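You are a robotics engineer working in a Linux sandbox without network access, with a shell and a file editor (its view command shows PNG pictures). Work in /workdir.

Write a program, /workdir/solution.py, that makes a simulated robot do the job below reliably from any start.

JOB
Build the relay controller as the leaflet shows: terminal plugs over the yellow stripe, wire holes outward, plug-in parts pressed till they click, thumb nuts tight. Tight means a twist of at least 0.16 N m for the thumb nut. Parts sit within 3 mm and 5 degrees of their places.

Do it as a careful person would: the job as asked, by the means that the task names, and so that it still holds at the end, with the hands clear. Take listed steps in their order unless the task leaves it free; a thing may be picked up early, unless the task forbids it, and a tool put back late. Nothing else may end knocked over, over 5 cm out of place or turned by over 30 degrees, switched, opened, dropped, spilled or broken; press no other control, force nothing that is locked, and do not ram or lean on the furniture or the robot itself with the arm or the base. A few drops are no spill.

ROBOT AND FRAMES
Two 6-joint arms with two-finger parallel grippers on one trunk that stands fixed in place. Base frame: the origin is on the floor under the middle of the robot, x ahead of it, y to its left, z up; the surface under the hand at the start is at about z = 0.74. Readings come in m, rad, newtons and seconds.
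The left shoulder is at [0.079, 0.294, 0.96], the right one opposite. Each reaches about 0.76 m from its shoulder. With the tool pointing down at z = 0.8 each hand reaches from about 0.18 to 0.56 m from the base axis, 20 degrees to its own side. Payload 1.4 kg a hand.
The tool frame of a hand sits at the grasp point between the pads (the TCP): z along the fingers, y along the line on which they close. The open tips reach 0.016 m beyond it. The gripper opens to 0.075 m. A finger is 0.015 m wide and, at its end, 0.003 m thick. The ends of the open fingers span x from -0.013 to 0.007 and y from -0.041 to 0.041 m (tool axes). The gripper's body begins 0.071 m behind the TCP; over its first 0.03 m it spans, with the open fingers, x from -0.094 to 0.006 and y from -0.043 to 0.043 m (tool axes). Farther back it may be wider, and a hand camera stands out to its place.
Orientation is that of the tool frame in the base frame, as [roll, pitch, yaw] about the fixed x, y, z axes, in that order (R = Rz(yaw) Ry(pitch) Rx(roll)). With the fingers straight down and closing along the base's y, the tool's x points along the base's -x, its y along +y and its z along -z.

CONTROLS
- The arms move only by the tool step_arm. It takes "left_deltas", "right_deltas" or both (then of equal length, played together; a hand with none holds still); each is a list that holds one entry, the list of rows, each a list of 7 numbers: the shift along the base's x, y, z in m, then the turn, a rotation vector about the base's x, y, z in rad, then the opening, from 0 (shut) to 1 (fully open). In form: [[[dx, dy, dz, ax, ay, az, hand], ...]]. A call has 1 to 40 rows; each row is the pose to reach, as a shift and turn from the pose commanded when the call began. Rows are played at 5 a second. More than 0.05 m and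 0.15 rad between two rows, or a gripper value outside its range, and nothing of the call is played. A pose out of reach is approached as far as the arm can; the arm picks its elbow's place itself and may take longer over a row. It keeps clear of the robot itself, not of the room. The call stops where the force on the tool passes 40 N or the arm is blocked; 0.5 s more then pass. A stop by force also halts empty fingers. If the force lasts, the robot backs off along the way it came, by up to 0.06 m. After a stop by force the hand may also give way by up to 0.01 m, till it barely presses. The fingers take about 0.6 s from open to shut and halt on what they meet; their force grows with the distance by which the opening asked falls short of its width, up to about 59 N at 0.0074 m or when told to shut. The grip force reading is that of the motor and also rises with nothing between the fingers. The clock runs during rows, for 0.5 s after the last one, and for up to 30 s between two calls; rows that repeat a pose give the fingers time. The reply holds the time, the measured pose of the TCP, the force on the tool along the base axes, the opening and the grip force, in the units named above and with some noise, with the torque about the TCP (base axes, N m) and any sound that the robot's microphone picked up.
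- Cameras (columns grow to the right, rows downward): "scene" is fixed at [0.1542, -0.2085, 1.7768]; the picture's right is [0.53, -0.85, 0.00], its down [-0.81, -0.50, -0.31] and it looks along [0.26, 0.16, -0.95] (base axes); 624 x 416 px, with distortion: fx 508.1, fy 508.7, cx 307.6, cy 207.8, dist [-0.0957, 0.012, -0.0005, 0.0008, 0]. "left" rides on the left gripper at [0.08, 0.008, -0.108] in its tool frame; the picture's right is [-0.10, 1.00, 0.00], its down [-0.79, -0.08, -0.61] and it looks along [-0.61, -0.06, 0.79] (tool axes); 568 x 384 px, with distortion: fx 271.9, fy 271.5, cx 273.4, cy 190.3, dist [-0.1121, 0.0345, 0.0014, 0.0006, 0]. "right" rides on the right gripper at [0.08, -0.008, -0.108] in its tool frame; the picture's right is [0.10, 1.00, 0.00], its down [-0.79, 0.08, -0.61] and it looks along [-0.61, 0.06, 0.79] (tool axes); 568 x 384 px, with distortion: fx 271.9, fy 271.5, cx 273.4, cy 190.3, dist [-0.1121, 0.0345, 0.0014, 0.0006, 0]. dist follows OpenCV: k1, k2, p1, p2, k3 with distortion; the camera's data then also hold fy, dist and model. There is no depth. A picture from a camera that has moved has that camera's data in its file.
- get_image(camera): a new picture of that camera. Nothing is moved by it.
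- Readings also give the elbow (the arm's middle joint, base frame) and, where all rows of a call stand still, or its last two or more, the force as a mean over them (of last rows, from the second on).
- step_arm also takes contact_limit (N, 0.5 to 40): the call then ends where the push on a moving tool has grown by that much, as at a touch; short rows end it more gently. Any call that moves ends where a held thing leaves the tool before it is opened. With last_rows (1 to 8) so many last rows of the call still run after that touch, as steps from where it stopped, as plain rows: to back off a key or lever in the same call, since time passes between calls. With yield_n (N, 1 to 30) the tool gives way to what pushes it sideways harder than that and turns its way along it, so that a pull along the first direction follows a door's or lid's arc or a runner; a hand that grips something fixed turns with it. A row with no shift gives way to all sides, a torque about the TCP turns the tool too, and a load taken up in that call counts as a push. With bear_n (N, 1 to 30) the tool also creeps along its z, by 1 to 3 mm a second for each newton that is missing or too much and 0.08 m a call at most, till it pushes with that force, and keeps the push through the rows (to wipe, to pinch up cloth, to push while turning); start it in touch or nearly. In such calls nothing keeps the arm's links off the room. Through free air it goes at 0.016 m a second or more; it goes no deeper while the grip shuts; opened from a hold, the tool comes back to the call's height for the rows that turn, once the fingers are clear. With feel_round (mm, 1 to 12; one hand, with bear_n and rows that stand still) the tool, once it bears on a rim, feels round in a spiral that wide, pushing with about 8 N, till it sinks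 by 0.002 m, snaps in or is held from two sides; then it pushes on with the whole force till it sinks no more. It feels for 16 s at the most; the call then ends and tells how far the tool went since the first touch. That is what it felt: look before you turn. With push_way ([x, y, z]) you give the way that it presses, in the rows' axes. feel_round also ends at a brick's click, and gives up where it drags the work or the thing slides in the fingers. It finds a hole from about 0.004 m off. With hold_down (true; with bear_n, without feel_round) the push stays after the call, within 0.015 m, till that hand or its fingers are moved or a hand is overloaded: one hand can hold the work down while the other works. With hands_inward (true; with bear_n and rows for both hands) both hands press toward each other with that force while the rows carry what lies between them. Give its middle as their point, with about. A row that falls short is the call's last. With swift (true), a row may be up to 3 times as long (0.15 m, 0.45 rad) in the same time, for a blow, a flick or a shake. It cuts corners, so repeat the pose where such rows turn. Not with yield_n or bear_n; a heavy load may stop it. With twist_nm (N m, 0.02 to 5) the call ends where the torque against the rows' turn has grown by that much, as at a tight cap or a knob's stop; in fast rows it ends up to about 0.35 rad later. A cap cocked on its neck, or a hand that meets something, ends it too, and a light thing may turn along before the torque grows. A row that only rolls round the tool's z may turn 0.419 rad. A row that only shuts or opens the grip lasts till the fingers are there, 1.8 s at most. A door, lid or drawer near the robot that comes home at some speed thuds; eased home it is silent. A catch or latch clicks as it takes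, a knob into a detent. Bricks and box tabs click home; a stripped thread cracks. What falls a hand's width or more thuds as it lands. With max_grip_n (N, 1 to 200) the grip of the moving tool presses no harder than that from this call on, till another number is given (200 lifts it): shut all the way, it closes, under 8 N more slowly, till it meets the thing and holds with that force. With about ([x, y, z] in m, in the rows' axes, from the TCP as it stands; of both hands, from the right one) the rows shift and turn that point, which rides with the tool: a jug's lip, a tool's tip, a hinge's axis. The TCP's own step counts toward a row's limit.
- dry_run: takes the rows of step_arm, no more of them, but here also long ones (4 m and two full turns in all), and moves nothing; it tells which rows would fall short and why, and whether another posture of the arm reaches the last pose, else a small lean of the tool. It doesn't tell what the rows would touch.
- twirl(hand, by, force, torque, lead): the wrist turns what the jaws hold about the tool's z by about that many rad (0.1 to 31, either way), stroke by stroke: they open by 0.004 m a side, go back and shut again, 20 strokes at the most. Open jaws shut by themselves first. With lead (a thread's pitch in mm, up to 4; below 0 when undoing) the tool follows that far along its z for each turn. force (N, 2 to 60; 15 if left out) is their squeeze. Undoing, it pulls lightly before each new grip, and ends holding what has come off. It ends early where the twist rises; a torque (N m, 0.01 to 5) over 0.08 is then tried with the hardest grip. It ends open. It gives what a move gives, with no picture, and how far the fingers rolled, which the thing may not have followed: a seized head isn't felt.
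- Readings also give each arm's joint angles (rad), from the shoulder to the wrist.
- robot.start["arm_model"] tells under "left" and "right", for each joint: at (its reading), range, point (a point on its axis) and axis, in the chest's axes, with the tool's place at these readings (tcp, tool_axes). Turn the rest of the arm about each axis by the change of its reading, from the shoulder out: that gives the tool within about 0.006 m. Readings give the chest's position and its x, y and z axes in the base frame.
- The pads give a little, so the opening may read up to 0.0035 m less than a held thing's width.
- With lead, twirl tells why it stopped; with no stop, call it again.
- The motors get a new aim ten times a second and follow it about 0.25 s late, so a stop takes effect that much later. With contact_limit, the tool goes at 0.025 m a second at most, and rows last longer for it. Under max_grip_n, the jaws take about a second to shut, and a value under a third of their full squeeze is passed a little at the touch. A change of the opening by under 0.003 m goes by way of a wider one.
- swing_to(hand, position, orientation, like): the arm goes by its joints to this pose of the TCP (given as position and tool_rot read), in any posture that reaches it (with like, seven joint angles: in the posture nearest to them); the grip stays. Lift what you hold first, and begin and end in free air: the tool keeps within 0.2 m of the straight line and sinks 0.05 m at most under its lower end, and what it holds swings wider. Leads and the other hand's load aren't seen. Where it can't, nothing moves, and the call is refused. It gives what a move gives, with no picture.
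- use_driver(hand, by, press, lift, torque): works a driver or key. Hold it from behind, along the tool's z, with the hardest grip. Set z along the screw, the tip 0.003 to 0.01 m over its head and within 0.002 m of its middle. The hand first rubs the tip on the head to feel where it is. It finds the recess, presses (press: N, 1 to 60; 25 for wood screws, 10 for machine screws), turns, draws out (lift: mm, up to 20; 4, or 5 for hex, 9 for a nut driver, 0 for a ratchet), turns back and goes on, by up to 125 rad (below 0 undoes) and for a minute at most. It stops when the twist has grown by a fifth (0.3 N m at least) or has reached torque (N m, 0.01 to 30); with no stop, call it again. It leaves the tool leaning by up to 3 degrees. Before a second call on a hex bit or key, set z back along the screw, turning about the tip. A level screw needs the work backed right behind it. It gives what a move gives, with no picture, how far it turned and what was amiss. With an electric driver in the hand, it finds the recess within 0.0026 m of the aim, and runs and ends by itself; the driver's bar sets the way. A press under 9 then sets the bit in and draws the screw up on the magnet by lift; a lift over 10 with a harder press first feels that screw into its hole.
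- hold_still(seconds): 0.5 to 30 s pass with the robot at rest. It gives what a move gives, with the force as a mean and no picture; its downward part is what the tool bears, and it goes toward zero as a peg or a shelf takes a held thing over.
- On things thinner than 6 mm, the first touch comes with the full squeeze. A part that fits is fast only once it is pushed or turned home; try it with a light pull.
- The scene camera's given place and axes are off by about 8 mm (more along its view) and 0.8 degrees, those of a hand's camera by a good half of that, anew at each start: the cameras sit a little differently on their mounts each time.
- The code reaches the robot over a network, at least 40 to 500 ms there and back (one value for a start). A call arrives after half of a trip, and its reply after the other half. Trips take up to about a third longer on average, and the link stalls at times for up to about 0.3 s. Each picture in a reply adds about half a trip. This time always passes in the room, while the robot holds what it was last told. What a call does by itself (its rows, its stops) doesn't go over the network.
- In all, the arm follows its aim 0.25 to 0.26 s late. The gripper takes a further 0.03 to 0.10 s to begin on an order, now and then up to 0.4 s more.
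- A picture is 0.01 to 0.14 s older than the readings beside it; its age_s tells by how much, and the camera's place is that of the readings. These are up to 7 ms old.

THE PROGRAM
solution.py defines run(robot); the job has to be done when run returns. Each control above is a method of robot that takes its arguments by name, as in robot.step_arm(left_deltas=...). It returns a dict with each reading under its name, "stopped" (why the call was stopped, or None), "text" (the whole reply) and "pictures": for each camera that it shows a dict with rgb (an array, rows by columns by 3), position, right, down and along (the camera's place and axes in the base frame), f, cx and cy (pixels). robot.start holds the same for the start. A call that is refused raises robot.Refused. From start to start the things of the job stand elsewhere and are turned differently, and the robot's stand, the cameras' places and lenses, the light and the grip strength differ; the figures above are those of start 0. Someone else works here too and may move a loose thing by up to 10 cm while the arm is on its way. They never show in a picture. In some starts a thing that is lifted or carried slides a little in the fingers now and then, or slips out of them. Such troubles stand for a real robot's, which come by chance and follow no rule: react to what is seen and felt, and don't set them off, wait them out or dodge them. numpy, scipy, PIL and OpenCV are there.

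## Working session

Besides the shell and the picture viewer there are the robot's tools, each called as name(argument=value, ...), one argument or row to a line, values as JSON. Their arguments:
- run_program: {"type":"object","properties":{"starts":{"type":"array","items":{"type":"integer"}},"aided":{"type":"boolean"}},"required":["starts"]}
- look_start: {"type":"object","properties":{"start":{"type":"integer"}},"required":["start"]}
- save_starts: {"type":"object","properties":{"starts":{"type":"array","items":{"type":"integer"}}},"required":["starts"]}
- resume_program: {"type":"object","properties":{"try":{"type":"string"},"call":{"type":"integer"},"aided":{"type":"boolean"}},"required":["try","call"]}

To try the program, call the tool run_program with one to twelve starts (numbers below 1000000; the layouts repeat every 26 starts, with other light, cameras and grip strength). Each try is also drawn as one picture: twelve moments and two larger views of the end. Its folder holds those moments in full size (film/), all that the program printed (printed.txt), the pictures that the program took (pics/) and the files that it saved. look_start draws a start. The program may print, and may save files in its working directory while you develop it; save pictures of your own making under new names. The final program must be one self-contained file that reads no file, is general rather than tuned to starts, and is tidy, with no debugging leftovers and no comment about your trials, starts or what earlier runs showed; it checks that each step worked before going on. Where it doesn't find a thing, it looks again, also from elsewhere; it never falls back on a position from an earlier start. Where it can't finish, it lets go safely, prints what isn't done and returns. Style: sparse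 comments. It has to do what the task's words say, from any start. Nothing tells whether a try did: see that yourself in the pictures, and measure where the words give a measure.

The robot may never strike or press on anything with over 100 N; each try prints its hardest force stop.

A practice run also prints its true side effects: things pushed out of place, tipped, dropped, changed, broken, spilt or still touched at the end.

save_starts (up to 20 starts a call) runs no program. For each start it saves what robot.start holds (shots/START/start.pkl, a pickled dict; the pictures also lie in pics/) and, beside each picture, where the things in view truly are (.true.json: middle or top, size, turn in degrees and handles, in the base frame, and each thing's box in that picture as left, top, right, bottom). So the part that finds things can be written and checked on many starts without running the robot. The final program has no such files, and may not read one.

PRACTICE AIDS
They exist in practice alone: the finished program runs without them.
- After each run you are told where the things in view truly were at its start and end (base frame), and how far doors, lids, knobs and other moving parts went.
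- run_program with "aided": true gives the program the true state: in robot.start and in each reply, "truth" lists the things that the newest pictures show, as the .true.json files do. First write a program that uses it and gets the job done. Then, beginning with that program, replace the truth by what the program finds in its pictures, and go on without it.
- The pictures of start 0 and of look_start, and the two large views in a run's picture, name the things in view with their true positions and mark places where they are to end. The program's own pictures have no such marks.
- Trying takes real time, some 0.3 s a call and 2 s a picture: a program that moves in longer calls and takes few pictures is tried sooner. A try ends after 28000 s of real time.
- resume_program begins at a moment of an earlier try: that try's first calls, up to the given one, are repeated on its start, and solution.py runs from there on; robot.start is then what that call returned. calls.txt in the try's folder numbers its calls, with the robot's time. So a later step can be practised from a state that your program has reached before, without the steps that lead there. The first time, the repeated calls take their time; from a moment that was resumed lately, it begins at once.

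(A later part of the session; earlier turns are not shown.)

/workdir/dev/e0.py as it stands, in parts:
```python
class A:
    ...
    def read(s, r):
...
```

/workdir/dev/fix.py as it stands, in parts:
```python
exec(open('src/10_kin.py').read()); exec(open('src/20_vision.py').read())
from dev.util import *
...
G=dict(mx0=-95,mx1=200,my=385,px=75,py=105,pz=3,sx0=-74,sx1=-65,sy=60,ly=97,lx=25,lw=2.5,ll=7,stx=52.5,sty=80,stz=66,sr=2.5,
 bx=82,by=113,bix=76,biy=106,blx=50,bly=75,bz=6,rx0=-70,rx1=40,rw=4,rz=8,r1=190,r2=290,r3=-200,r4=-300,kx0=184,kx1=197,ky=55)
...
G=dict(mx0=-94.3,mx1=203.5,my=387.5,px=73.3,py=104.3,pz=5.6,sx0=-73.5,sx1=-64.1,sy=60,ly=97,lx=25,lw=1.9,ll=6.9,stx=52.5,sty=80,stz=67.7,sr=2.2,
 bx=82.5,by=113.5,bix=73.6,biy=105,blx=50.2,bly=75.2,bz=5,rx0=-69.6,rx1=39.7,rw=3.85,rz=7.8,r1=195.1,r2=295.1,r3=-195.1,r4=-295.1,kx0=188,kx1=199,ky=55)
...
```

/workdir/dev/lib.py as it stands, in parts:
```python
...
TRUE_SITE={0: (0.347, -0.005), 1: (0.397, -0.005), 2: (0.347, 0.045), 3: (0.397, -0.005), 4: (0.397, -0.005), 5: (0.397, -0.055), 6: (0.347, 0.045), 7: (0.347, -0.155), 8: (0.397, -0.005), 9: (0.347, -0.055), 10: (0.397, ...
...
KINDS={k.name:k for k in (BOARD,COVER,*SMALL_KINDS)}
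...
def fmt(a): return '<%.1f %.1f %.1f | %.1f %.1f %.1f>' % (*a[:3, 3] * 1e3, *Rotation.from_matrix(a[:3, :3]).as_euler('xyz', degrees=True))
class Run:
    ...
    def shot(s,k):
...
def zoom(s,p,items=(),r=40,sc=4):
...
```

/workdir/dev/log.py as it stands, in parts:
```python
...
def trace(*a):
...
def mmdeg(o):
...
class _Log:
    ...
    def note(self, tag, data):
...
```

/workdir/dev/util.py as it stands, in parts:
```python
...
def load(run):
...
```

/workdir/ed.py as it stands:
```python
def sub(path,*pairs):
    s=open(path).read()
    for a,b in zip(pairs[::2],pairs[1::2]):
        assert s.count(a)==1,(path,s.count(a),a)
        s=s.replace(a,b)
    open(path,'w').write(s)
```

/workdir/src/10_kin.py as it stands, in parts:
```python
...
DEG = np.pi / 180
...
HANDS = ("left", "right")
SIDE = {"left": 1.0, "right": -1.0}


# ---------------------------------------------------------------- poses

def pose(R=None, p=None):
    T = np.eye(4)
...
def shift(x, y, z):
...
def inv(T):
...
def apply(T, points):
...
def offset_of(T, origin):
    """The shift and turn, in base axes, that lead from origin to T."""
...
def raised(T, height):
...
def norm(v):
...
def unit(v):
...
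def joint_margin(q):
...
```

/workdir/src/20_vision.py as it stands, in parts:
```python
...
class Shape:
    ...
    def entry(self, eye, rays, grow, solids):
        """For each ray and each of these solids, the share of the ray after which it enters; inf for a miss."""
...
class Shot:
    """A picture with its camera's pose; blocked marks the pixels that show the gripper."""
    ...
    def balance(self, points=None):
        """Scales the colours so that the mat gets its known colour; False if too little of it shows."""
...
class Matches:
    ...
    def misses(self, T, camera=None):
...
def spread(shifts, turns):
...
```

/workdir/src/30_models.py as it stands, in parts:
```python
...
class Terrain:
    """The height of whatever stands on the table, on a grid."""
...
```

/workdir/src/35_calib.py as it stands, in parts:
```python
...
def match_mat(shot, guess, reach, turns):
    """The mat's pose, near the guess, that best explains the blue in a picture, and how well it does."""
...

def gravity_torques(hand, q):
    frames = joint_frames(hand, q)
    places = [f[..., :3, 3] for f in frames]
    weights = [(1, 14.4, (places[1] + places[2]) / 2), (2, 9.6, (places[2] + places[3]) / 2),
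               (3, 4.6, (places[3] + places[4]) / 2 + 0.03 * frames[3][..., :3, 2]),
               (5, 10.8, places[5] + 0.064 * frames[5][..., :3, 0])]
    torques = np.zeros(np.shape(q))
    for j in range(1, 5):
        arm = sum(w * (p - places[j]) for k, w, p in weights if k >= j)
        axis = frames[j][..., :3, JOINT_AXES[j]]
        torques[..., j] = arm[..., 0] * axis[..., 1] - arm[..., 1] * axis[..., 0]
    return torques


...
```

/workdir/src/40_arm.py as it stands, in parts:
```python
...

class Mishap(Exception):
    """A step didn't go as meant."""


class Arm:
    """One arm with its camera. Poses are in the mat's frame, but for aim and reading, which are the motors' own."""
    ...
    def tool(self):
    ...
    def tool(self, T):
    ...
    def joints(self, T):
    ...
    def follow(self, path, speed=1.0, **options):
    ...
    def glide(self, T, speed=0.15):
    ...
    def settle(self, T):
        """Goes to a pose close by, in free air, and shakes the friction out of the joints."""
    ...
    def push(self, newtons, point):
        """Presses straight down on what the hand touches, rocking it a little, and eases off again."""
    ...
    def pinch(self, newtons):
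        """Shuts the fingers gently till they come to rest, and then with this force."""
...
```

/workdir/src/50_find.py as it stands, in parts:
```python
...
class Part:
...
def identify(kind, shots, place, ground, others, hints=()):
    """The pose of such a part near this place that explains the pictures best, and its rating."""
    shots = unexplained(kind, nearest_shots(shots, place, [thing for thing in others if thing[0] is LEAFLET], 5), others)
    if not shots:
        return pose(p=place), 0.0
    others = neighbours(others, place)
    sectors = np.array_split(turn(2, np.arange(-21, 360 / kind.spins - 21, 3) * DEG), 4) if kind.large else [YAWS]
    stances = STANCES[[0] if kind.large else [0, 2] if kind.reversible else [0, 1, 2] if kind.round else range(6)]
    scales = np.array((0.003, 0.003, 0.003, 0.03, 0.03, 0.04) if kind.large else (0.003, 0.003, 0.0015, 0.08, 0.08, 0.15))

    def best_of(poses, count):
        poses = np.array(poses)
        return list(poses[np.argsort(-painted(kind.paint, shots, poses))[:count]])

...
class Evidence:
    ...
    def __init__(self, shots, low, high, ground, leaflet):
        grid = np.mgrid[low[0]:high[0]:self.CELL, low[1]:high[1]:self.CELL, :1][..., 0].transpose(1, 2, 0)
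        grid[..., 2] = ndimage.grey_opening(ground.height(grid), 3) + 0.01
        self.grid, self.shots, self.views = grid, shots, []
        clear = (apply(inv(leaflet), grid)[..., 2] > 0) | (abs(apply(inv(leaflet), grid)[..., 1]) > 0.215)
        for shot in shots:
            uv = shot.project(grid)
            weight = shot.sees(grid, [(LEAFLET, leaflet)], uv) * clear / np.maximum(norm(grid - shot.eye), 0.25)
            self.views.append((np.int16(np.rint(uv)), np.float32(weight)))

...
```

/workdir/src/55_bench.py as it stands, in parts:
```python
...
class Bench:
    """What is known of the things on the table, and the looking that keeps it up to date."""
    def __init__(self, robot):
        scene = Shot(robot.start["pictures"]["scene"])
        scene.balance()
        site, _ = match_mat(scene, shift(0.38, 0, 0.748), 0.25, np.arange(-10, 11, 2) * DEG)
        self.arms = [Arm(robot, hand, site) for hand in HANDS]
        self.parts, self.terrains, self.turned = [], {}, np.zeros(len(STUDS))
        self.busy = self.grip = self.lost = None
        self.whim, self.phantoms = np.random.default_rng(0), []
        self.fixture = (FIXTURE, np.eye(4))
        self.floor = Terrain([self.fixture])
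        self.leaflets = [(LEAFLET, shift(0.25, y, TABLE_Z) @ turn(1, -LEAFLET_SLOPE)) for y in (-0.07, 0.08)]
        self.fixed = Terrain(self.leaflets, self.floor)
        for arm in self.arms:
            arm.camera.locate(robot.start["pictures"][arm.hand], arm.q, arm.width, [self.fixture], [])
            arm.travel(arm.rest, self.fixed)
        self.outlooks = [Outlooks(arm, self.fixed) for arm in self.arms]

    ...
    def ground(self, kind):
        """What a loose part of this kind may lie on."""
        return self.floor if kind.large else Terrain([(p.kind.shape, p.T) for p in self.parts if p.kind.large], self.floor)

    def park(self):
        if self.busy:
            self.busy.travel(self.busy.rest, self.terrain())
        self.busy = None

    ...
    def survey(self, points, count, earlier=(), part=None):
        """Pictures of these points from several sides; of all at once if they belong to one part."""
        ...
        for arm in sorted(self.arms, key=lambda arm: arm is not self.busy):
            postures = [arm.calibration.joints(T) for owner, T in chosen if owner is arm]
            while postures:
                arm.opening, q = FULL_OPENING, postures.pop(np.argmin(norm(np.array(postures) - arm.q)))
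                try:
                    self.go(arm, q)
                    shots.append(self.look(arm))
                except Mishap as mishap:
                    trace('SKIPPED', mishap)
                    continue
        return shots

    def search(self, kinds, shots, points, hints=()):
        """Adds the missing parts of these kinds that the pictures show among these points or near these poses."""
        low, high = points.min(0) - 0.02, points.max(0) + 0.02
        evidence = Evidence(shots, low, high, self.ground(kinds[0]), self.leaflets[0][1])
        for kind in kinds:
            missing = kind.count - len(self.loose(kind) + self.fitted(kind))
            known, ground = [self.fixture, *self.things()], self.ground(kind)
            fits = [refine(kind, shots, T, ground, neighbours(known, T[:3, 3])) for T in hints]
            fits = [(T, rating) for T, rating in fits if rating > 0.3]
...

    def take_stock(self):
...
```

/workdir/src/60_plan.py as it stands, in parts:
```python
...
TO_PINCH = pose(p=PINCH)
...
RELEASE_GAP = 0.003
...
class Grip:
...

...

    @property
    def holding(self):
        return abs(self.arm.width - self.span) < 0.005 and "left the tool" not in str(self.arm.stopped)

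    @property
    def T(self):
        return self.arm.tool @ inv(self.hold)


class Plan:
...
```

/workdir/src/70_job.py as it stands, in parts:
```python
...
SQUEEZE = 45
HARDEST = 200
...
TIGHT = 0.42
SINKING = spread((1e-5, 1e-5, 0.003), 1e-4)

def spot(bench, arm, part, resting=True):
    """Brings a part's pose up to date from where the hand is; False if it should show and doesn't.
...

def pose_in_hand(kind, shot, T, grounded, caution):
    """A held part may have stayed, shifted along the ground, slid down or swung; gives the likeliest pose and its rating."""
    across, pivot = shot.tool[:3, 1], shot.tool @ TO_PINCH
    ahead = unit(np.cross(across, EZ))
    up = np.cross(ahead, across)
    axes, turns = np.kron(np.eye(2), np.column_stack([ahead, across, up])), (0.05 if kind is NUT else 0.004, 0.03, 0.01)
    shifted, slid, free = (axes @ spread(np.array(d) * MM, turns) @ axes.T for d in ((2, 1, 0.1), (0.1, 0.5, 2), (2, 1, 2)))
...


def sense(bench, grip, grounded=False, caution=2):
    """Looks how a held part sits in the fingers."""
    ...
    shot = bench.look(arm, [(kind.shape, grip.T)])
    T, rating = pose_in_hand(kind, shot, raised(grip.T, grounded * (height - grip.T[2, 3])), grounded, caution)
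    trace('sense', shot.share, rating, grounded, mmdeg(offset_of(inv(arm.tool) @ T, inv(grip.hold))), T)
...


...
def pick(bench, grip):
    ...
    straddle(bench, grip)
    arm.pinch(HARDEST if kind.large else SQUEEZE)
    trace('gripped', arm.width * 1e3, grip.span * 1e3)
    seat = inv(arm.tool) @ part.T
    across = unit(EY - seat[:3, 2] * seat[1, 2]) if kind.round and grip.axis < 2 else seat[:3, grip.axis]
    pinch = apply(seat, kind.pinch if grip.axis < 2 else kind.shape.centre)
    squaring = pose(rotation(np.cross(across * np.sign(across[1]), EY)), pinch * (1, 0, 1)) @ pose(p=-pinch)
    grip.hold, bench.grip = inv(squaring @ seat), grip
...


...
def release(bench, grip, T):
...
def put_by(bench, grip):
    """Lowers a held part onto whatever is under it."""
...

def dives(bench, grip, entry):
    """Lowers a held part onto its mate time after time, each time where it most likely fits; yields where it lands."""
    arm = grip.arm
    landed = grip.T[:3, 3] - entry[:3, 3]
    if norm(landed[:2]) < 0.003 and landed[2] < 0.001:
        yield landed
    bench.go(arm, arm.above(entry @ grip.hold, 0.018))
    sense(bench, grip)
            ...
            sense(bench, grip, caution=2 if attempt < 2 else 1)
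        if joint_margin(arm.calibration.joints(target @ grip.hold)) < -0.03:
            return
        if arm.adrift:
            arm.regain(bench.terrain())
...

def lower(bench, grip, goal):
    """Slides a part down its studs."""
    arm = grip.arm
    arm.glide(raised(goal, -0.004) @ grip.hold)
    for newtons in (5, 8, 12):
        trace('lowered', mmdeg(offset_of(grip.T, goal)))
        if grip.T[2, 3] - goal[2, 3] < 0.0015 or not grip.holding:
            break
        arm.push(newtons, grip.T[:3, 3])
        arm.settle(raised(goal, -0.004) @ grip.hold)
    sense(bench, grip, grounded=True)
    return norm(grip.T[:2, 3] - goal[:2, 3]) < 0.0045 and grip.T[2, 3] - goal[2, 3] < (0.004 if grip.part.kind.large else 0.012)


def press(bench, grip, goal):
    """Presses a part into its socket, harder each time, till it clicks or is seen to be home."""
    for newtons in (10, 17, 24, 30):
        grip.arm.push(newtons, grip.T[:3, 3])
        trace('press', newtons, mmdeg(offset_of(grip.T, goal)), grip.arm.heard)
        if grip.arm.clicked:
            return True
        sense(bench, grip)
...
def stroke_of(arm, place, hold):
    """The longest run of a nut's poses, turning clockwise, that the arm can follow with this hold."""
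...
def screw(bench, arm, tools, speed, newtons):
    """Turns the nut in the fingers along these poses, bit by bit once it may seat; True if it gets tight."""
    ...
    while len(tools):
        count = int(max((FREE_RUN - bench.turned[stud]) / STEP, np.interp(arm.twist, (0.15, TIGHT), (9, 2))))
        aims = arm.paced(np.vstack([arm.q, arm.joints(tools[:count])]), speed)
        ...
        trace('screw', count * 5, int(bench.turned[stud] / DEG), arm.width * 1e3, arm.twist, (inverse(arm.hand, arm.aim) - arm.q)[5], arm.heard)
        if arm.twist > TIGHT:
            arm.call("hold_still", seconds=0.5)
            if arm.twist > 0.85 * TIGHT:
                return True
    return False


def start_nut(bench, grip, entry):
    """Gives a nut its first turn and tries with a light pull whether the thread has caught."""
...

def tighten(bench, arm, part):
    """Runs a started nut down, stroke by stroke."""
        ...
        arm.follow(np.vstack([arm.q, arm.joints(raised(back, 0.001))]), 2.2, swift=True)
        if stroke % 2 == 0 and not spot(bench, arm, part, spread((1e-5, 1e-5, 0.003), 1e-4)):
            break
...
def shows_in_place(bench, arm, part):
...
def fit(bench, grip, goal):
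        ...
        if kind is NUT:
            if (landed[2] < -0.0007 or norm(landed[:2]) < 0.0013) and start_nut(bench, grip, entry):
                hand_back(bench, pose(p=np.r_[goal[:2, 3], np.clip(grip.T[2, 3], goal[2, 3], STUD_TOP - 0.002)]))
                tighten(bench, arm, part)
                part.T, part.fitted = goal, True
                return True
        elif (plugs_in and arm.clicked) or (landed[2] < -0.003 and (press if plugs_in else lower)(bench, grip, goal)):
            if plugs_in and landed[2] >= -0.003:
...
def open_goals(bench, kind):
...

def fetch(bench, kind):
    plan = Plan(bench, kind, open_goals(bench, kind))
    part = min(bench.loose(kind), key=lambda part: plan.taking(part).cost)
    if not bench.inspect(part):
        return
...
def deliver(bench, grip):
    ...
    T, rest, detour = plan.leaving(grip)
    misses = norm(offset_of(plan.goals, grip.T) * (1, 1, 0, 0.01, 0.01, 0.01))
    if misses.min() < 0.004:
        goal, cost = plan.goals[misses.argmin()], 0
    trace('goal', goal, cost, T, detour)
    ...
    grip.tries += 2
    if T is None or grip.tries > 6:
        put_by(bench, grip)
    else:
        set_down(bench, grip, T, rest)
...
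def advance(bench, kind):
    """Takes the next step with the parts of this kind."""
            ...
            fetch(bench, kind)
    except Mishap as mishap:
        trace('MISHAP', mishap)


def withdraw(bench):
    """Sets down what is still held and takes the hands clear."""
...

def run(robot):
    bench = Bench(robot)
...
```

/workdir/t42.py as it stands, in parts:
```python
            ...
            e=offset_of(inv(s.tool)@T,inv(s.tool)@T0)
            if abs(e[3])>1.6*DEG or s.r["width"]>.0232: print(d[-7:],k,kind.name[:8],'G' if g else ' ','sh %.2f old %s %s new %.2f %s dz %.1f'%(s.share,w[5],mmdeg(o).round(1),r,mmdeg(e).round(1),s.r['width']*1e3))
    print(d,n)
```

View /workdir/v/a.png

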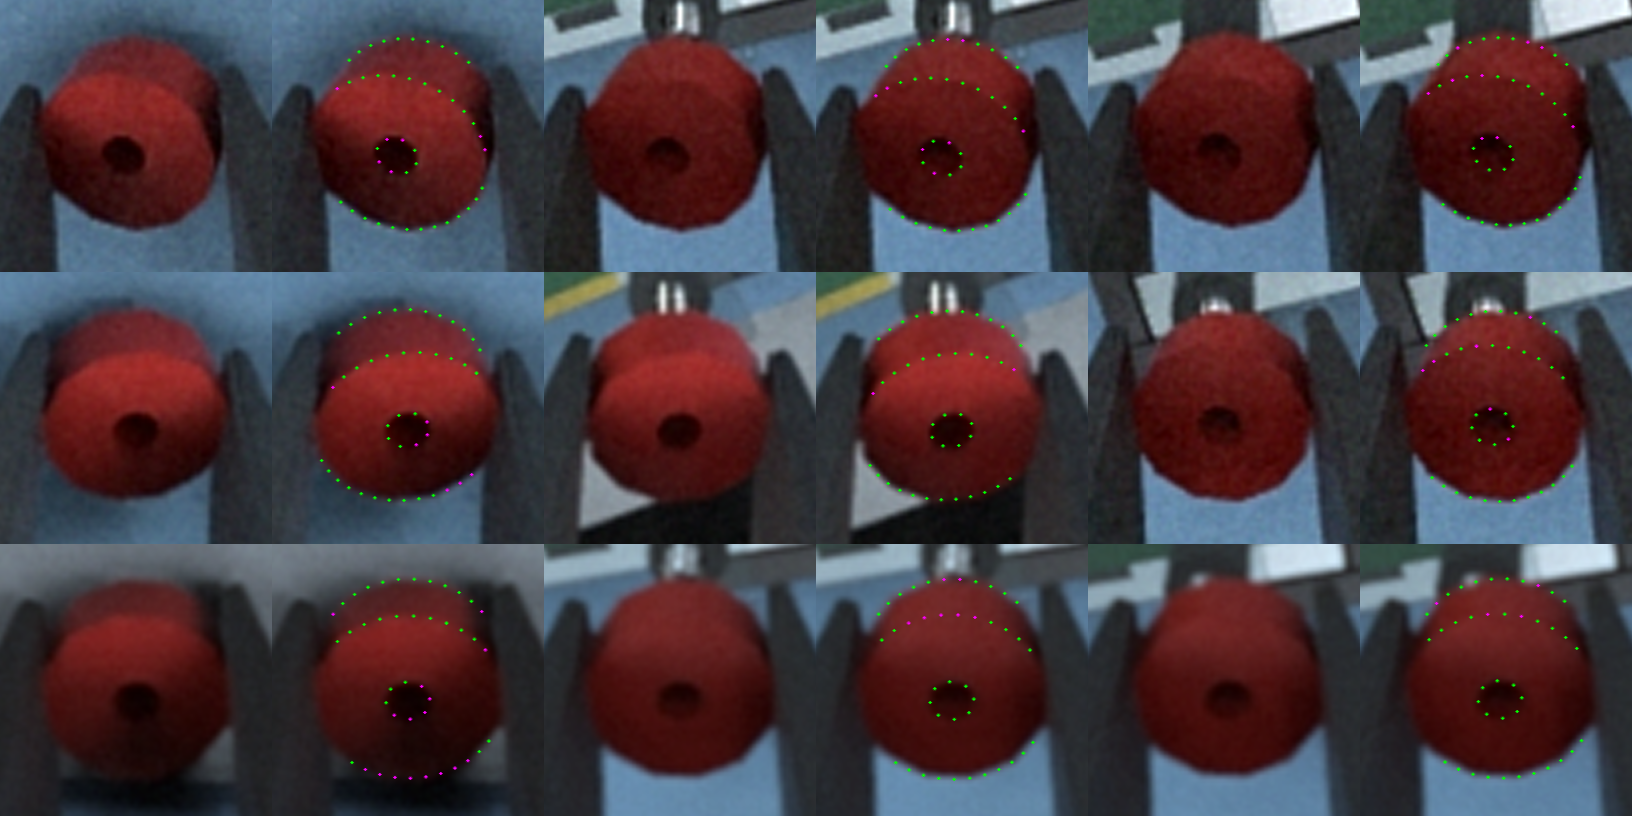

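```bash
cd /workdir && sed -i 's/(0.05 if kind is NUT else 0.004, 0.03, 0.01)/(0.2 if kind is NUT else 0.004, 0.03, 0.01)/' src/70_job.py && sed -i 's/abs(e\[3\])>1.6\*DEG or s.r\["width"\]>.0232/abs(e[3])>2*DEG or s.r["width"]>.0229/' t42.py; (python t42.py '01[235]_start1*' > v/o1.txt &  python t42.py '01[235]_start[02-9]*' > v/o2.txt; wait); cat v/o1.txt v/o2.txt | sed 's/  */ /g' | sed 's/old.*new//'
```

```text
start11 715 thumb nu sh 0.67  0.48 [ 0.1 -0.1 0.4 0.3 -0.1 -0.1] dz 23.0
runs/012_start11 14
runs/012_start16 0
start19 921 thumb nu sh 0.84  0.80 [-1.6 -0.7 -0.9 3.4 -0.9 0. ] dz 23.3
start19 923 thumb nu sh 0.59  0.78 [ 0. -0.4 -0.1 2.8 0.1 0. ] dz 23.3
start19 925 thumb nu sh 0.58  0.72 [-0. -0.6 -0.2 3.7 -0.1 0.1] dz 23.3
runs/012_start19 14
start10 506 thumb nu sh 0.57  0.62 [ 0. -0.4 -0.1 2.1 0.3 -0. ] dz 21.6
start10 661 thumb nu sh 0.80  0.59 [-2.7 0.5 0.2 -2.9 -0. 0. ] dz 23.0
start10 664 thumb nu sh 0.57  0.70 [-0. 0.2 0. -1.4 -0. -0. ] dz 23.0
start10 666 thumb nu sh 0.57  0.66 [ 0. 0.1 0. -1.4 0.1 0. ] dz 23.0
start10 742 thumb nu sh 0.56  0.67 [ 0.2 -0.4 -0.4 2.2 0.1 0.8] dz 21.2
runs/013_start10 16
runs/013_start15 16
runs/013_start16 0
start17 783 thumb nu sh 0.81  0.66 [-1.7 -2.4 0. 15.8 0.5 -0.3] dz 24.3
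start17 785 thumb nu sh 0.59  0.61 [ 0.1 -2.1 -0.2 14.2 0.7 0.1] dz 24.3
start17 787 thumb nu sh 0.58  0.58 [ 0. -1.8 -0.1 12.6 0.2 -0. ] dz 24.3
start17 794 thumb nu sh 0.51  0.76 [ 0.1 -1.6 -0.3 13.5 0.9 0.1] dz 24.3
start17 802 thumb nu sh 0.51  0.87 [ 0. -1.9 -0. 14.6 0.1 -0.2] dz 24.3
start17 806 thumb nu sh 0.57  0.64 [-0.1 -1.7 -0.3 13.4 -0.6 -0.4] dz 24.3
start17 816 thumb nu sh 0.56  0.61 [-0.1 -1.7 -0.1 13.7 -0.6 -0.4] dz 24.3
start17 826 thumb nu sh 0.59  0.64 [-0.1 -1.7 -0.2 13.3 -0.5 -0.4] dz 24.3
start17 837 thumb nu sh 0.57  0.63 [-0.1 -1.7 -0.1 12.9 -0.5 -0.4] dz 24.3
start17 841 thumb nu sh 0.52  0.87 [-0. -1.6 0.1 12.9 -0. -0.3] dz 24.3
start17 847 thumb nu sh 0.71  0.66 [-0.1 -1.7 -0.2 13.2 -0.7 -0.5] dz 24.3
runs/013_start17 41
_start1 780 thumb nu G sh 0.71  1.00 [ 1.5 -0.4 -0.2 2.5 1.7 0. ] dz 21.6
_start1 783 thumb nu sh 0.72  0.54 [ 0. -0.4 -0.1 2.4 0.3 -0.1] dz 21.6
runs/015_start1 22
runs/015_start12 0
start13 607 thumb nu G sh 0.59  0.60 [-0.6 -0.8 -0.2 5.7 -0.3 -0. ] dz 23.2
start13 610 thumb nu sh 0.58  0.68 [-0. -0.8 0.2 5.2 -0.1 -0. ] dz 23.0
start13 612 thumb nu sh 0.57  0.64 [-0. -0.8 0.1 5.2 -0.1 -0. ] dz 23.0
start13 689 thumb nu G sh 0.61  0.87 [-0.5 -0.4 0.2 2.5 -0.2 0.5] dz 22.1
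start13 693 thumb nu sh 0.54  0.73 [ 0. -0.3 0.1 2.4 0.3 -0.2] dz 22.1
start13 695 thumb nu sh 0.51  0.76 [ 0. -0.4 -0. 2.4 0.2 -0.2] dz 21.9
start13 779 thumb nu sh 0.63  0.78 [-3.7 0.9 -0.3 -5.7 0.3 -0.5] dz 23.2
start13 820 thumb nu sh 0.46  0.48 [-6.1 1.4 -0.8 -8.5 -1.1 0.5] dz 21.9
start13 910 thumb nu sh 0.34  0.70 [ 0.4 -0.8 1.4 4.2 2.9 -0. ] dz 21.6
start13 912 thumb nu sh 0.34  0.68 [ 0.2 -0.7 0.1 3.9 1.5 -0.1] dz 21.6
start13 916 thumb nu sh 0.24  0.65 [-5.8 0.2 0.2 -2.4 -0.6 0.2] dz 22.1
start13 918 thumb nu sh 0.25  0.66 [-0. 0.3 -0.2 -2.5 -0.3 0.2] dz 22.1
start13 924 thumb nu sh 0.33  0.56 [ 0.1 -1.1 -0. 4.3 1.3 -0.2] dz 21.3
start13 928 thumb nu sh 0.33  0.59 [ 0.1 -0.9 0.1 4.2 1.3 -0.3] dz 21.3
start13 1106 thumb nu sh 0.26  0.79 [-0. -0.4 0.2 2.4 -0.3 -0.1] dz 21.6
runs/015_start13 36
start14 804 thumb nu G sh 0.71  0.65 [-1.4 -0.3 -0.2 2.3 -0.2 0.6] dz 21.7
runs/015_start14 16
runs/015_start18 16
runs/012_start0 0
runs/012_start2 6
start21 846 thumb nu sh 0.40  0.08 [ 3. -0.5 8.2 3.6 0. -1.3] dz 23.0
start21 848 thumb nu sh 0.78  0.70 [-0.1 -0. -0.3 0.6 0.4 -0.2] dz 23.0
start21 850 thumb nu sh 0.77  0.71 [-0. 0. 0. 0. -0.2 -0. ] dz 23.0
runs/012_start21 24
runs/013_start0 0
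runs/013_start2 34
start22 669 thumb nu sh 0.73  0.64 [-1.5 1.1 -1.5 -7.7 -0.8 0. ] dz 23.8
start22 671 thumb nu sh 0.60  0.74 [-0. 0.4 0.3 -3.2 -0.3 -0. ] dz 23.4
start22 673 thumb nu sh 0.58  0.74 [-0. 0.5 -0. -3.3 -0.3 -0. ] dz 23.4
runs/013_start22 16
start23 743 thumb nu sh 0.84  0.93 [ 0. -1.1 -1.9 7. 0.3 0. ] dz 23.5
start23 751 thumb nu sh 0.52  0.87 [-0. -0.9 -0.1 5.3 -0.2 0. ] dz 23.5
start23 786 thumb nu sh 0.79  0.88 [-0.1 0.5 -1.1 -3.8 -0.7 -0. ] dz 22.1
start23 794 thumb nu sh 0.73  0.72 [-0. 0.5 -0.2 -2.7 -0.5 -0. ] dz 21.8
runs/013_start23 26
runs/013_start6 0
_start7 572 thumb nu sh 0.73  0.48 [-1.9 0.9 0. -5.8 -0.5 0.7] dz 23.6
_start7 574 thumb nu sh 0.64  0.37 [-0. 0.7 -0.1 -4.2 -0.2 1.5] dz 23.6
_start7 576 thumb nu sh 0.62  0.35 [-0. 0.7 -0.1 -3.3 -0. 1.2] dz 23.6
runs/013_start7 10
runs/013_start8 16
_start9 1083 thumb nu sh 0.83  0.89 [-0. -0.2 0.2 2.3 -0.2 -0. ] dz 22.6
runs/013_start9 37
runs/015_start20 18
runs/015_start24 16
runs/015_start25 18
_start3 874 thumb nu G sh 0.88  0.51 [ -2.4 1.7 -0.1 -11.3 -0.3 0. ] dz 23.4
_start3 877 thumb nu sh 0.62  0.65 [ 0. 0.9 -0.4 -7.9 -0. -0.1] dz 23.4
_start3 879 thumb nu sh 0.59  0.57 [-0. 1. -0.1 -8.5 -0.2 -0.1] dz 23.4
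_start3 883 thumb nu sh 0.31  0.43 [ 0.1 1. 4.1 -8.1 -0.2 0.1] dz 23.4
_start3 885 thumb nu sh 0.33  0.47 [-0. 1.1 0.5 -8.2 -0.3 0.1] dz 23.4
_start3 892 thumb nu sh 0.30  0.47 [-0.1 0.7 -0.5 -5.7 -0.7 0. ] dz 23.1
_start3 894 thumb nu sh 0.32  0.48 [-0. 0.8 0.2 -5.4 -0.3 0. ] dz 23.1
runs/015_start3 11
_start4 926 thumb nu sh 0.63  0.04 [ 0.2 0.4 0.4 -3.3 -0.2 1.9] dz 22.8
_start4 1024 thumb nu G sh 0.76  0.04 [ 0.5 -0.7 -0.5 5.6 0.5 -4.4] dz 22.8
runs/015_start4 20
_start5 786 thumb nu G sh 0.63  0.70 [ 0.5 -0.4 0. 2.5 -0.5 0.5] dz 22.7
runs/015_start5 23
_start7 539 thumb nu G sh 0.68  0.61 [ 0.4 0.4 -0.3 -2.2 0.4 0. ] dz 21.7
_start7 542 thumb nu sh 0.78  0.75 [ 0.1 0.4 -0.4 -2.2 -0.1 -0.4] dz 21.7
_start7 544 thumb nu sh 0.78  0.74 [-0. 0.6 0.1 -3.7 -0.1 -0.6] dz 21.7
_start7 622 thumb nu G sh 0.64  0.68 [ 1.3 -0.7 0. 2.5 -0.6 0.9] dz 21.3
_start7 625 thumb nu sh 0.61  0.63 [ 0.1 -0.4 -0.4 2.3 -0.4 0.8] dz 21.3
_start7 627 thumb nu sh 0.59  0.65 [-0.1 -0.5 -0.1 2.9 -0.7 1.1] dz 21.3
_start7 1036 thumb nu sh 0.23  0.45 [ 0.1 -0.6 2.2 3.1 0.7 -0. ] dz 21.3
_start7 1040 thumb nu sh 0.26  0.39 [ 0.1 -0.4 0.1 2.7 1. -0.1] dz 21.3
_start7 1048 thumb nu sh 0.26  0.49 [ 0.2 -0.4 0.1 2.1 1.8 -0.1] dz 21.7
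_start7 1052 thumb nu sh 0.26  0.52 [ 0.2 -0.5 0.2 2.5 1.5 -0.2] dz 21.7
_start7 1099 thumb nu sh 0.24  0.63 [ 0.2 -0.2 1.1 1.5 1.7 0. ] dz 23.2
_start7 1101 thumb nu sh 0.27  0.64 [ 0.1 -0.3 0. 2.3 0.9 -0. ] dz 22.8
_start7 1142 thumb nu sh 0.03  0.59 [ 0.4 0.5 0.9 -3.1 1.7 0.6] dz 22.8
runs/015_start7 39
```

```bash
cd /workdir && python - <<'E'
from ed import sub
s=open('src/70_job.py').read()
def cut(a,b): 
    i=s.index(a); return s[i:s.index(b,i)]
sub('src/60_plan.py','''    @property
    def T(self):
        return self.arm.tool @ inv(self.hold)
''','''    @property
    def wedged(self):
        """A nut that is cocked in the fingers keeps them wider apart."""
        return self.part.kind is NUT and self.arm.width > NUT.spans[0] - 0.0007

    @property
    def T(self):
        return self.arm.tool @ inv(self.hold)
''')
sub('src/70_job.py',
'def pose_in_hand(kind, shot, T, grounded, caution):','def pose_in_hand(grip, shot, T, grounded, caution):',
'    across, pivot = shot.tool[:3, 1], shot.tool @ TO_PINCH','    kind, across, pivot = grip.part.kind, shot.tool[:3, 1], shot.tool @ TO_PINCH',
'0.2 if kind is NUT else 0.004','0.2 if grip.wedged else 0.004',
'pose_in_hand(kind, shot, raised','pose_in_hand(grip, shot, raised',
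'''    arm.pinch(HARDEST if kind.large else SQUEEZE)
''','''    arm.pinch(HARDEST if kind.large else SQUEEZE)
    if grip.wedged:
        trace('wedged', arm.width * 1e3)
        arm.grip(grip.span + 2 * RELEASE_GAP)
        arm.pinch(SQUEEZE)
''',
'''    landed = grip.T[:3, 3] - entry[:3, 3]
    if norm(landed[:2]) < 0.003 and landed[2] < 0.001:
        yield landed
''','''    if engaged(grip, entry):
        yield grip.T[:3, 3] - entry[:3, 3]
''',
'def dives(bench, grip, entry):','''def engaged(grip, entry):
    """Whether a held part is so near its mate that it may be caught on it."""
    return norm(grip.T[:2, 3] - entry[:2, 3]) < 0.007 and grip.T[2, 3] < entry[2, 3] + 0.004


def stays(grip, way, lift):
    """Tries with a light pull, up and then aside, whether a held part is caught on its stud."""
    arm = grip.arm
    before = arm.tool
    above = raised(before, lift)
    pulled = pose(p=0.011 * unit(way * (1, 1, 0))) @ above
    arm.follow(np.vstack([arm.q, arm.joints(np.array([above, pulled]))]), 0.1)
    share = norm(arm.tool[:3, 3] - before[:3, 3]) / np.hypot(0.011, lift)
    trace('stays', share, (arm.tool[:3, 3] - before[:3, 3]) * 1e3, (pulled[:3, 3] - before[:3, 3]) * 1e3, arm.width * 1e3, arm.heard)
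    if not grip.holding:
        raise Mishap(f"the {grip.part.kind.name} has slipped out")
    if share < 0.55:
        arm.glide(before, 0.1)
    return share < 0.55


def dives(bench, grip, entry):''',
'''        if joint_margin(arm.calibration.joints(target @ grip.hold)) < -0.03:
            return
''','''        if joint_margin(arm.calibration.joints(target @ grip.hold)) < -0.03 or (grip.wedged and abs(grip.hold[2, 1]) > 0.06):
            return
''',
cut('def lower(','def press('),
'''def lower(bench, grip, goal):
    """Slides a part down its studs; False if it jams or has gone down beside them."""
    arm, pushes, height = grip.arm, [12, 8, 5], grip.T[2, 3] - goal[2, 3]
    for z in np.linspace(height, -0.004, 2 + int(abs(height) / 0.02))[1:]:
        target = raised(goal, z)
        arm.glide(target @ grip.hold)
        trace('lowered', mmdeg(offset_of(grip.T, goal)))
        while pushes and grip.holding and grip.T[2, 3] > target[2, 3] + 0.006:
            arm.push(pushes.pop(), grip.T[:3, 3])
            arm.settle(target @ grip.hold)
            trace('pushed', mmdeg(offset_of(grip.T, goal)))
        if grip.T[2, 3] > target[2, 3] + 0.01 or not grip.holding:
            break
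    sense(bench, grip, caution=1)
    miss = grip.T[:3, 3] - goal[:3, 3]
    if grip.part.kind.large:
        return norm(miss[:2]) < 0.0045 and miss[2] < 0.004
    return norm(miss[:2]) < 0.006 and miss[2] < 0.012 and stays(grip, miss, 0.003)


''',
'np.interp(arm.twist, (0.15, TIGHT), (9, 2))','np.interp(bench.twists[stud], (0.15, TIGHT), (9, 2))',
'''        if arm.twist > TIGHT:
''','''        bench.twists[stud] = max(bench.twists[stud], arm.twist)
        if arm.twist > TIGHT:
''',
cut('def start_nut(','def tighten('),
'''def start_nut(bench, grip, entry, landed):
    """Gives a nut that has found its stud a first turn; True if the thread has caught."""
    arm = grip.arm
    if landed[2] > -0.0007 and norm(landed[:2]) > 0.0013 and not stays(grip, entry[:3, 3], NUT_LIFT):
        return False
    tools = stroke_of(arm, np.r_[entry[:2, 3], grip.T[2, 3]], grip.hold) @ grip.hold
    if len(tools):
        screw(bench, arm, tools[norm(offset_of(tools, arm.tool)[:, 3:]).argmin():], 1.0, 3)
    return stays(grip, entry[:3, 3], NUT_LIFT)


''',
"SINKING = spread","NUT_LIFT = 0.009\nSINKING = spread",
"spot(bench, arm, part, spread((1e-5, 1e-5, 0.003), 1e-4))","spot(bench, arm, part, resting=False)",
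"if (landed[2] < -0.0007 or norm(landed[:2]) < 0.0013) and start_nut(bench, grip, entry):","if start_nut(bench, grip, entry, landed):",
cut("        elif (plugs_in and arm.clicked)","    return False\n\n\n# ---"),
'''        elif plugs_in:
            if (arm.clicked or landed[2] < -0.003) and press(bench, grip, goal):
                release(bench, grip, goal)
                part.fitted = True
                return True
        elif landed[2] < -0.006 and lower(bench, grip, goal):
            release(bench, grip, goal)
            part.fitted = not kind.large or shows_in_place(bench, arm, part)
            return True
''',
'''            part.T, part.fitted = goal, True
            return
    grip = plan''','''            part.T = goal
            part.fitted = shows_in_place(bench, bench.busy, part)
    if part.fitted:
        return
    grip = plan''',
)
sub('src/55_bench.py',"self.parts, self.terrains, self.turned = [], {}, np.zeros(len(STUDS))","self.parts, self.terrains = [], {}\n        self.turned, self.twists = np.zeros((2, len(STUDS)))")
E
grep -h " screw " runs/015_start1/trace.txt | head -24 | cut -c1-100;  grep -h " screw " runs/015_start{1,4,5,14,18,24,25,20}/trace.txt | awk '$6<1700{print $8}' | sort -n | tail -5
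```

```text
 551  709.6 597 screw 1750 249 22.200 0.100 0.021 
 558  723.0 604 screw 1500 494 21.300 0.110 0.016 
 562  734.1 604 screw 1255 740 22.500 0.130 0.022 
 567  745.6 614 screw 1010 985 22.500 0.100 0.021 
 571  756.8 614 screw 765 1230 21.300 0.080 0.012 
 576  768.1 623 screw 520 1475 22.500 0.080 0.023 
 580  779.5 623 screw 275 1720 22.800 0.080 0.014 
 585  788.9 633 screw 45 1765 21.300 0.130 0.011 
 586  791.0 633 screw 45 1810 21.300 0.120 0.012 
 587  793.0 633 screw 45 1855 21.300 0.110 0.017 
 588  795.0 633 screw 45 1899 21.300 0.070 0.016 
 589  797.1 633 screw 45 1944 21.300 0.080 0.012 
 590  798.7 633 screw 45 1964 21.300 0.050 0.010 
 594  807.4 633 screw 45 2009 22.500 0.020 0.022 
 595  809.4 633 screw 45 2054 22.500 0.090 0.011 
 596  811.6 633 screw 45 2099 22.500 0.080 0.010 
 597  813.6 633 screw 45 2144 22.500 0.050 0.010 
 598  815.6 633 screw 45 2189 22.500 0.070 0.018 
 599  817.3 633 screw 45 2209 22.500 0.070 0.022 
 604  826.4 653 screw 45 2254 22.800 0.370 0.036 
 605  827.9 653 screw 15 2269 22.800 0.490 0.044 
 607  830.6 653 screw 20 2289 22.800 0.680 0.069 
 632  870.9 682 screw 1750 225 21.600 0.080 0.011 
 639  884.1 689 screw 1525 469 21.300 0.070 0.016 
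0.120
0.120
0.130
0.140
0.140
```

```bash
cd /workdir && python - <<'E'
from ed import sub
sub('src/70_job.py',
'''(1, 1, 0, 0.01, 0.01, 0.01))
    if misses.min() < 0.004:
''','''(1, 1, 0, 0.02, 0.02, 0.02))
    if misses.min() < 0.007:
''',
'''    if T is None or grip.tries > 6:
        put_by(bench, grip)
''','''    if kind is NUT and misses.min() < 0.007 and stays(grip, goal[:3, 3], NUT_LIFT):
        release(bench, grip, grip.T)
    elif T is None or grip.tries > 6:
        put_by(bench, grip)
''',
'''            fetch(bench, kind)
    except Mishap as mishap:
        trace('MISHAP', mishap)
''','''            fetch(bench, kind)
    except Mishap as mishap:
        bench.note(mishap)
''',
'''        except Mishap as mishap:
            trace('MISHAP', mishap)
''','''        except Mishap as mishap:
            bench.note(mishap)
''')
sub('src/55_bench.py','''                    trace('SKIPPED', mishap)
                    continue
''','''                    self.note(mishap)
''',
'''    def park(self):
''','''    def note(self, mishap):
        trace('MISHAP', mishap)
        self.trouble = str(mishap)
        for arm in self.arms:
            arm.adrift = True

    def park(self):
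''',
"self.busy = self.grip = self.lost = None","self.busy = self.grip = self.lost = self.trouble = None")
E
grep -n "adrift" src/*.py; sed -n '/^ *5[0-9][0-9] /p' runs/015_start20/trace.txt | cut -c1-150 | head -24
```

```text
src/40_arm.py:23:        self.aim, self.adrift, self.setbacks = self.reading, False, []
src/40_arm.py:115:                self.aim, self.adrift = self.reading, True
src/40_arm.py:163:        if self.adrift:
src/40_arm.py:188:        self.aim, self.adrift = T, False
src/55_bench.py:84:            arm.adrift = True
src/55_bench.py:94:            arm.adrift = True
src/70_job.py:79:        if arm.adrift:
src/70_job.py:182:        if arm.adrift:
src/70_job.py:284:        if arm.adrift or abs(arm.width - NUT.spans[0]) > 0.005:
 505  853.6 555 confirm long spacer 0.081
 505  853.6 555 confirm long spacer 0.101
 511  861.9 561 inspect long spacer 2 0.085 0.884 <50.3 80.7 17.5 | -0.0 -4.6 164.2>
 514  868.9 564 inspect long spacer 3 0.132 0.943 <51.5 78.5 19.0 | 0.0 -4.1 -103.3>
 517  873.5 567 inspect long spacer 4 0.226 0.966 <53.5 79.0 18.6 | 0.0 -0.0 124.9>
 523  881.4 574 inspect cover 2 0.495 0.867 <-14.8 -245.2 8.8 | -0.0 -0.1 0.2>
 523  881.4 574 ==== cover right 0.203 0.011 <-14.8 -245.2 8.8 | -0.0 -0.1 0.2> <-14.9 -245.2 29.8 | -180.0 0.1 -179.8>
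 526  885.1 577 track 0.634 0.599 [-0.2 0.2 -0.0 0.0 0.0 -0.1]
 527  887.8 577 down [1.6 -0.1 0.4]
 528  887.8 579 track 0.623 0.509 [-0.1 -0.1 -0.0 0.0 0.0 0.0]
 528  887.8 579 miss [1.8 -0.2 0.2]
 529  890.3 579 gripped 20.900 22.000
 530  890.3 581 sense 0.621 0.516 True [-0.4 0.1 -0.0 -0.1 -0.2 -0.1] <-14.9 -244.8 8.3 | -0.1 -0.2 0.1>
 530  890.3 581 goal <0.0 0.0 56.6 | 0.0 0.0 0.0> 0.170 <-15.0 -245.0 5.2 | -0.0 0.0 -75.0> 4.214
 533  894.5 584 sense 0.665 0.532 False [0.1 0.0 -0.2 -0.0 0.1 0.1] <-0.1 -0.8 84.5 | 0.1 0.2 -0.1>
 535  898.3 586 sense 0.639 0.555 False [0.0 0.0 0.0 0.0 -0.1 0.2] <-0.4 -1.2 70.3 | -0.4 0.0 -0.1>
 535  898.3 586 over [-0.4 -1.2 3.3 -0.4 0.0 -0.1]
 536  901.3 586 dive 0 [0.0 0.0] [0.0 0.0] [0.4 -0.8 -9.8]
 537  902.5 586 lowered [-0.6 0.5 -0.3 -0.0 -0.2 0.1]
 538  902.5 589 sense 0.628 0.585 True [0.0 -0.0 -0.0 0.0 0.0 -0.1] <-0.3 -0.4 57.2 | -0.0 -0.2 0.1>
 541  906.2 592 confirm cover 0.611
 550  921.0 601 inspect thumb nut 2 1.166 0.699 <155.9 274.1 0.0 | 0.0 -0.0 137.2>
 550  921.0 601 ==== thumb nut left 0.223 0.011 <155.9 274.1 0.0 | 0.0 -0.0 137.2> <155.9 274.1 18.5 | 180.0 0.0 -87.8>
 553  927.6 605 track 0.871 0.862 [0.2 -0.2 -0.0 -0.0 0.0 0.2]
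```

```bash
cd /workdir && cat > t44.py <<'E'
import sys; sys.path.insert(0,'dev')
exec(open('dev/lib.py').read())
R=Run('015_start20'); ks=[k for k in R.N if 556<=k<=567]; S=[R.shot(k) for k in ks]
parts=[Part(KINDS[n],T) for n,T,f in S[0].r['parts'] if not(n=='long spacer' and not f)]
floor=Terrain([(FIXTURE,np.eye(4))]); ground=Terrain([(p.kind.shape,p.T) for p in parts if p.kind.large],floor)
others=[(FIXTURE,np.eye(4)),*[(p.kind.shape,p.T) for p in parts]]; G=shift(.0525,.08,STACK_Z[LONG_SPACER])
for n in (2,3,4):
    T,r=identify(LONG_SPACER,S[:n],apply(G,LONG_SPACER.patch),ground,others,[G]); print(n,fmt(T),r)
cv2.imwrite('v/a.png',np.hstack([zoom(s,G[:3,3],[(LONG_SPACER.shape,T)],r=60,sc=3) for s in S]))
E
python t44.py
```

```text
2 <52.7 80.8 16.6 | 0.0 -2.3 145.2> 0.11199984784607389
3 <54.9 77.7 17.4 | 0.0 -4.1 -56.8> 0.09980654278893554
4 <53.5 79.0 18.6 | 0.0 -0.0 -80.4> 0.2235644967051823
```

View /workdir/v/a.png

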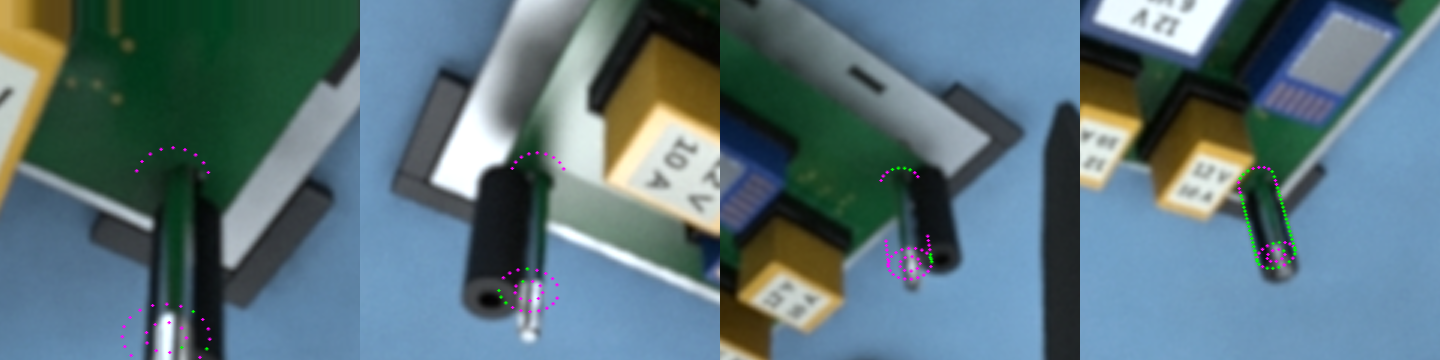

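```bash
cd /workdir && python - <<'E'
from ed import sub
sub('src/55_bench.py','''        return self.floor if kind.large else Terrain([(p.kind.shape, p.T) for p in self.parts if p.kind.large], self.floor)
''','''        ground = Terrain([(p.kind.shape, p.T) for p in self.parts if p.kind.large and not kind.large], self.floor)
        ground.heights[:] = ndimage.grey_opening(ground.heights, 3)
        return ground
''')
sub('src/50_find.py',"ndimage.grey_opening(ground.height(grid), 3) + 0.01","ndimage.grey_opening(ground.height(grid), 3) + 0.01")
sub('t44.py',"others=[","ground.heights[:] = ndimage.grey_opening(ground.heights, 3)\nothers=[")
E
python t44.py; python t30.py '015_start1*' 2>&1 | cut -c1-250 > v/o1.txt & python t30.py '015_start[2-9]*' '013_start[2-9]*' 2>&1 | cut -c1-250; wait; cat v/o1.txt
```

```text
2 <59.7 85.7 18.6 | 0.0 -0.0 136.5> 1.0527300732020264
3 <59.7 85.7 18.6 | 0.0 -0.0 135.0> 1.1165538717169778
4 <59.8 85.7 18.6 | 0.0 -0.0 126.2> 1.1363233629645018
start20 20: S(213,-313) 11/12  
start24 20: R(226,92) 12/12  T(-108,-36) 2/3  
start25 20: S(134,-398) 9/14  O(235,27) 7/9  T(213,-22) 26/27  
_start3 20: O(118,414) 11/11  T(215,79) 7/7  
_start4 20: L(223,-94) 8/12  T(213,27) 8/8  
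_start5 20: G(231,35) 14/15  T(298,-229) 8/8  
_start7 20: S(225,-61) 11/11  T(213,168) 24/24  
_start2 20: T(-107,81) 2/4  T(219,-284) 25/25  
start22 20: S(214,-38) 8/8  R(223,89) 19/18  
start23 20: R(-116,-6) 11/10  R(223,294) 11/11  
_start6 20: O(223,12) 15/15  G(175,235) 15/15  L(-145,-261) 23/23  
_start7 20: S(225,-62) 11/11  T(-120,-53) 1/3  T(213,168) 26/26  
_start8 20: S(315,-235) 9/9  R(230,148) 18/15  O(116,406) 14/13  L(-113,-189) 12/22  
_start9 20: T(226,-160) 25/25  
_start1 20: O(223,179) 14/13  G(96,404) 9/9  T(219,-26) 7/8  T(219,290) 26/25  
start12 20: R(-121,125) 10/9  
start13 20: P(213,-141) 4/6  
start14 20: O(231,200) 11/11  L(225,-250) 6/10  T(-118,-38) 1/3  
start18 20: S(215,43) 8/8  O(227,325) 12/12  
```

```bash
cd /workdir && python - <<'E'
import sys; sys.path.insert(0,'dev')
exec(open('dev/lib.py').read())
import pickle
for d in sorted(glob.glob('shots/*'),key=lambda d:int(d[6:]))[:30:2]:
    st=pickle.load(open(d+'/start.pkl','rb')); out=[]
    for c in ('scene',*HANDS):
        s=Shot(st['pictures'][c]); s.balance(); T,sc=match_mat(s,shift(.38,0,.748),0.25,np.arange(-10,11,2)*DEG)
        out.append('%s %.2f err %.0f'%(c,sc,norm(T[:2,3]-TRUE_SITE[int(d[6:])%26])*1e3))
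    print(d,*out)
E
```

```text
shots/0 scene 0.58 err 9 left 0.37 err 5 right 0.30 err 17
shots/2 scene 0.51 err 27 left 0.42 err 13 right 0.31 err 16
shots/4 scene 0.50 err 31 left 0.33 err 4 right 0.32 err 5
shots/6 scene 0.51 err 2 left 0.38 err 7 right 0.48 err 17
shots/8 scene 0.52 err 9 left 0.41 err 14 right 0.46 err 13
shots/10 scene 0.46 err 6 left 0.41 err 32 right 0.36 err 22
shots/12 scene 0.58 err 26 left 0.38 err 20 right 0.51 err 9
shots/14 scene 0.45 err 30 left 0.38 err 21 right 0.32 err 26
shots/16 scene 0.49 err 12 left 0.22 err 13 right 0.32 err 20
shots/18 scene 0.52 err 10 left 0.38 err 9 right 0.37 err 12
shots/20 scene 0.58 err 17 left 0.23 err 18 right 0.32 err 37
shots/22 scene 0.46 err 29 left 0.45 err 53 right 0.51 err 47
shots/24 scene 0.56 err 14 left 0.23 err 26 right 0.50 err 8
```

```bash
cd /workdir && python - <<'E'
from ed import sub
sub('src/35_calib.py','''def gravity_torques(''','''def find_site(pictures):
    """The mat's pose in the base frame, from the first camera that shows it well."""
    for camera in ("scene", *HANDS):
        shot = Shot(pictures[camera])
        shot.balance()
        site, score = match_mat(shot, shift(0.38, 0, 0.74 - TABLE_Z), 0.25, np.arange(-10, 11, 2) * DEG)
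        if score > 0.2:
            return site
    raise Mishap("no camera shows the mat")


def gravity_torques(''')
sub('src/55_bench.py','''        scene = Shot(robot.start["pictures"]["scene"])
        scene.balance()
        site, _ = match_mat(scene, shift(0.38, 0, 0.748), 0.25, np.arange(-10, 11, 2) * DEG)
''','''        site = find_site(robot.start["pictures"])
''',
'''        low, high = points.min(0) - 0.02''','''        if not shots:
            raise Mishap("the hands can't get to where they could look")
        low, high = points.min(0) - 0.02''')
sub('src/40_arm.py','''class Mishap(Exception):
    """A step didn't go as meant."""


''','')
sub('src/10_kin.py','''SIDE = {"left": 1.0, "right": -1.0}
''','''SIDE = {"left": 1.0, "right": -1.0}


class Mishap(Exception):
    """A step didn't go as meant."""
''')
s=open('src/70_job.py').read()
sub('src/70_job.py',s[s.index('def run(robot)'):],'''def build(bench):
    """Fits the parts kind by kind, and doesn't build on over one that is missing."""
    for kind in ORDER:
        for _ in range(10 * kind.count + 30):
            if open_goals(bench, kind):
                advance(bench, kind)
        if open_goals(bench, kind):
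            return


def run(robot):
    try:
        bench = Bench(robot)
        bench.take_stock()
    except Mishap as mishap:
        print(f"Not done: the whole job, as {mishap}")
        return
    trace('stock', len(bench.parts))
    build(bench)
    trace('end', len(bench.survey(np.array([[0, 0, 0.05]]), 2)) if not bench.grip else 0)
    withdraw(bench)
    missing = ", ".join(f"{len(open_goals(bench, kind))} x {kind.name}" for kind in ORDER if open_goals(bench, kind))
    print(f"Not done: {missing} (last trouble: {bench.trouble})" if missing else "The controller is built.")
''',
'''            fetch(bench, kind)
    except Mishap as mishap:''','''            fetch(bench, kind)
    except (Mishap, ValueError) as mishap:''')
E
cat src/*.py dev/log.py > solution.py && python -c "import solution" && python -m pyflakes solution.py; cp -r src bak/src_019
```

```text
python3.13: No module named pyflakes
```

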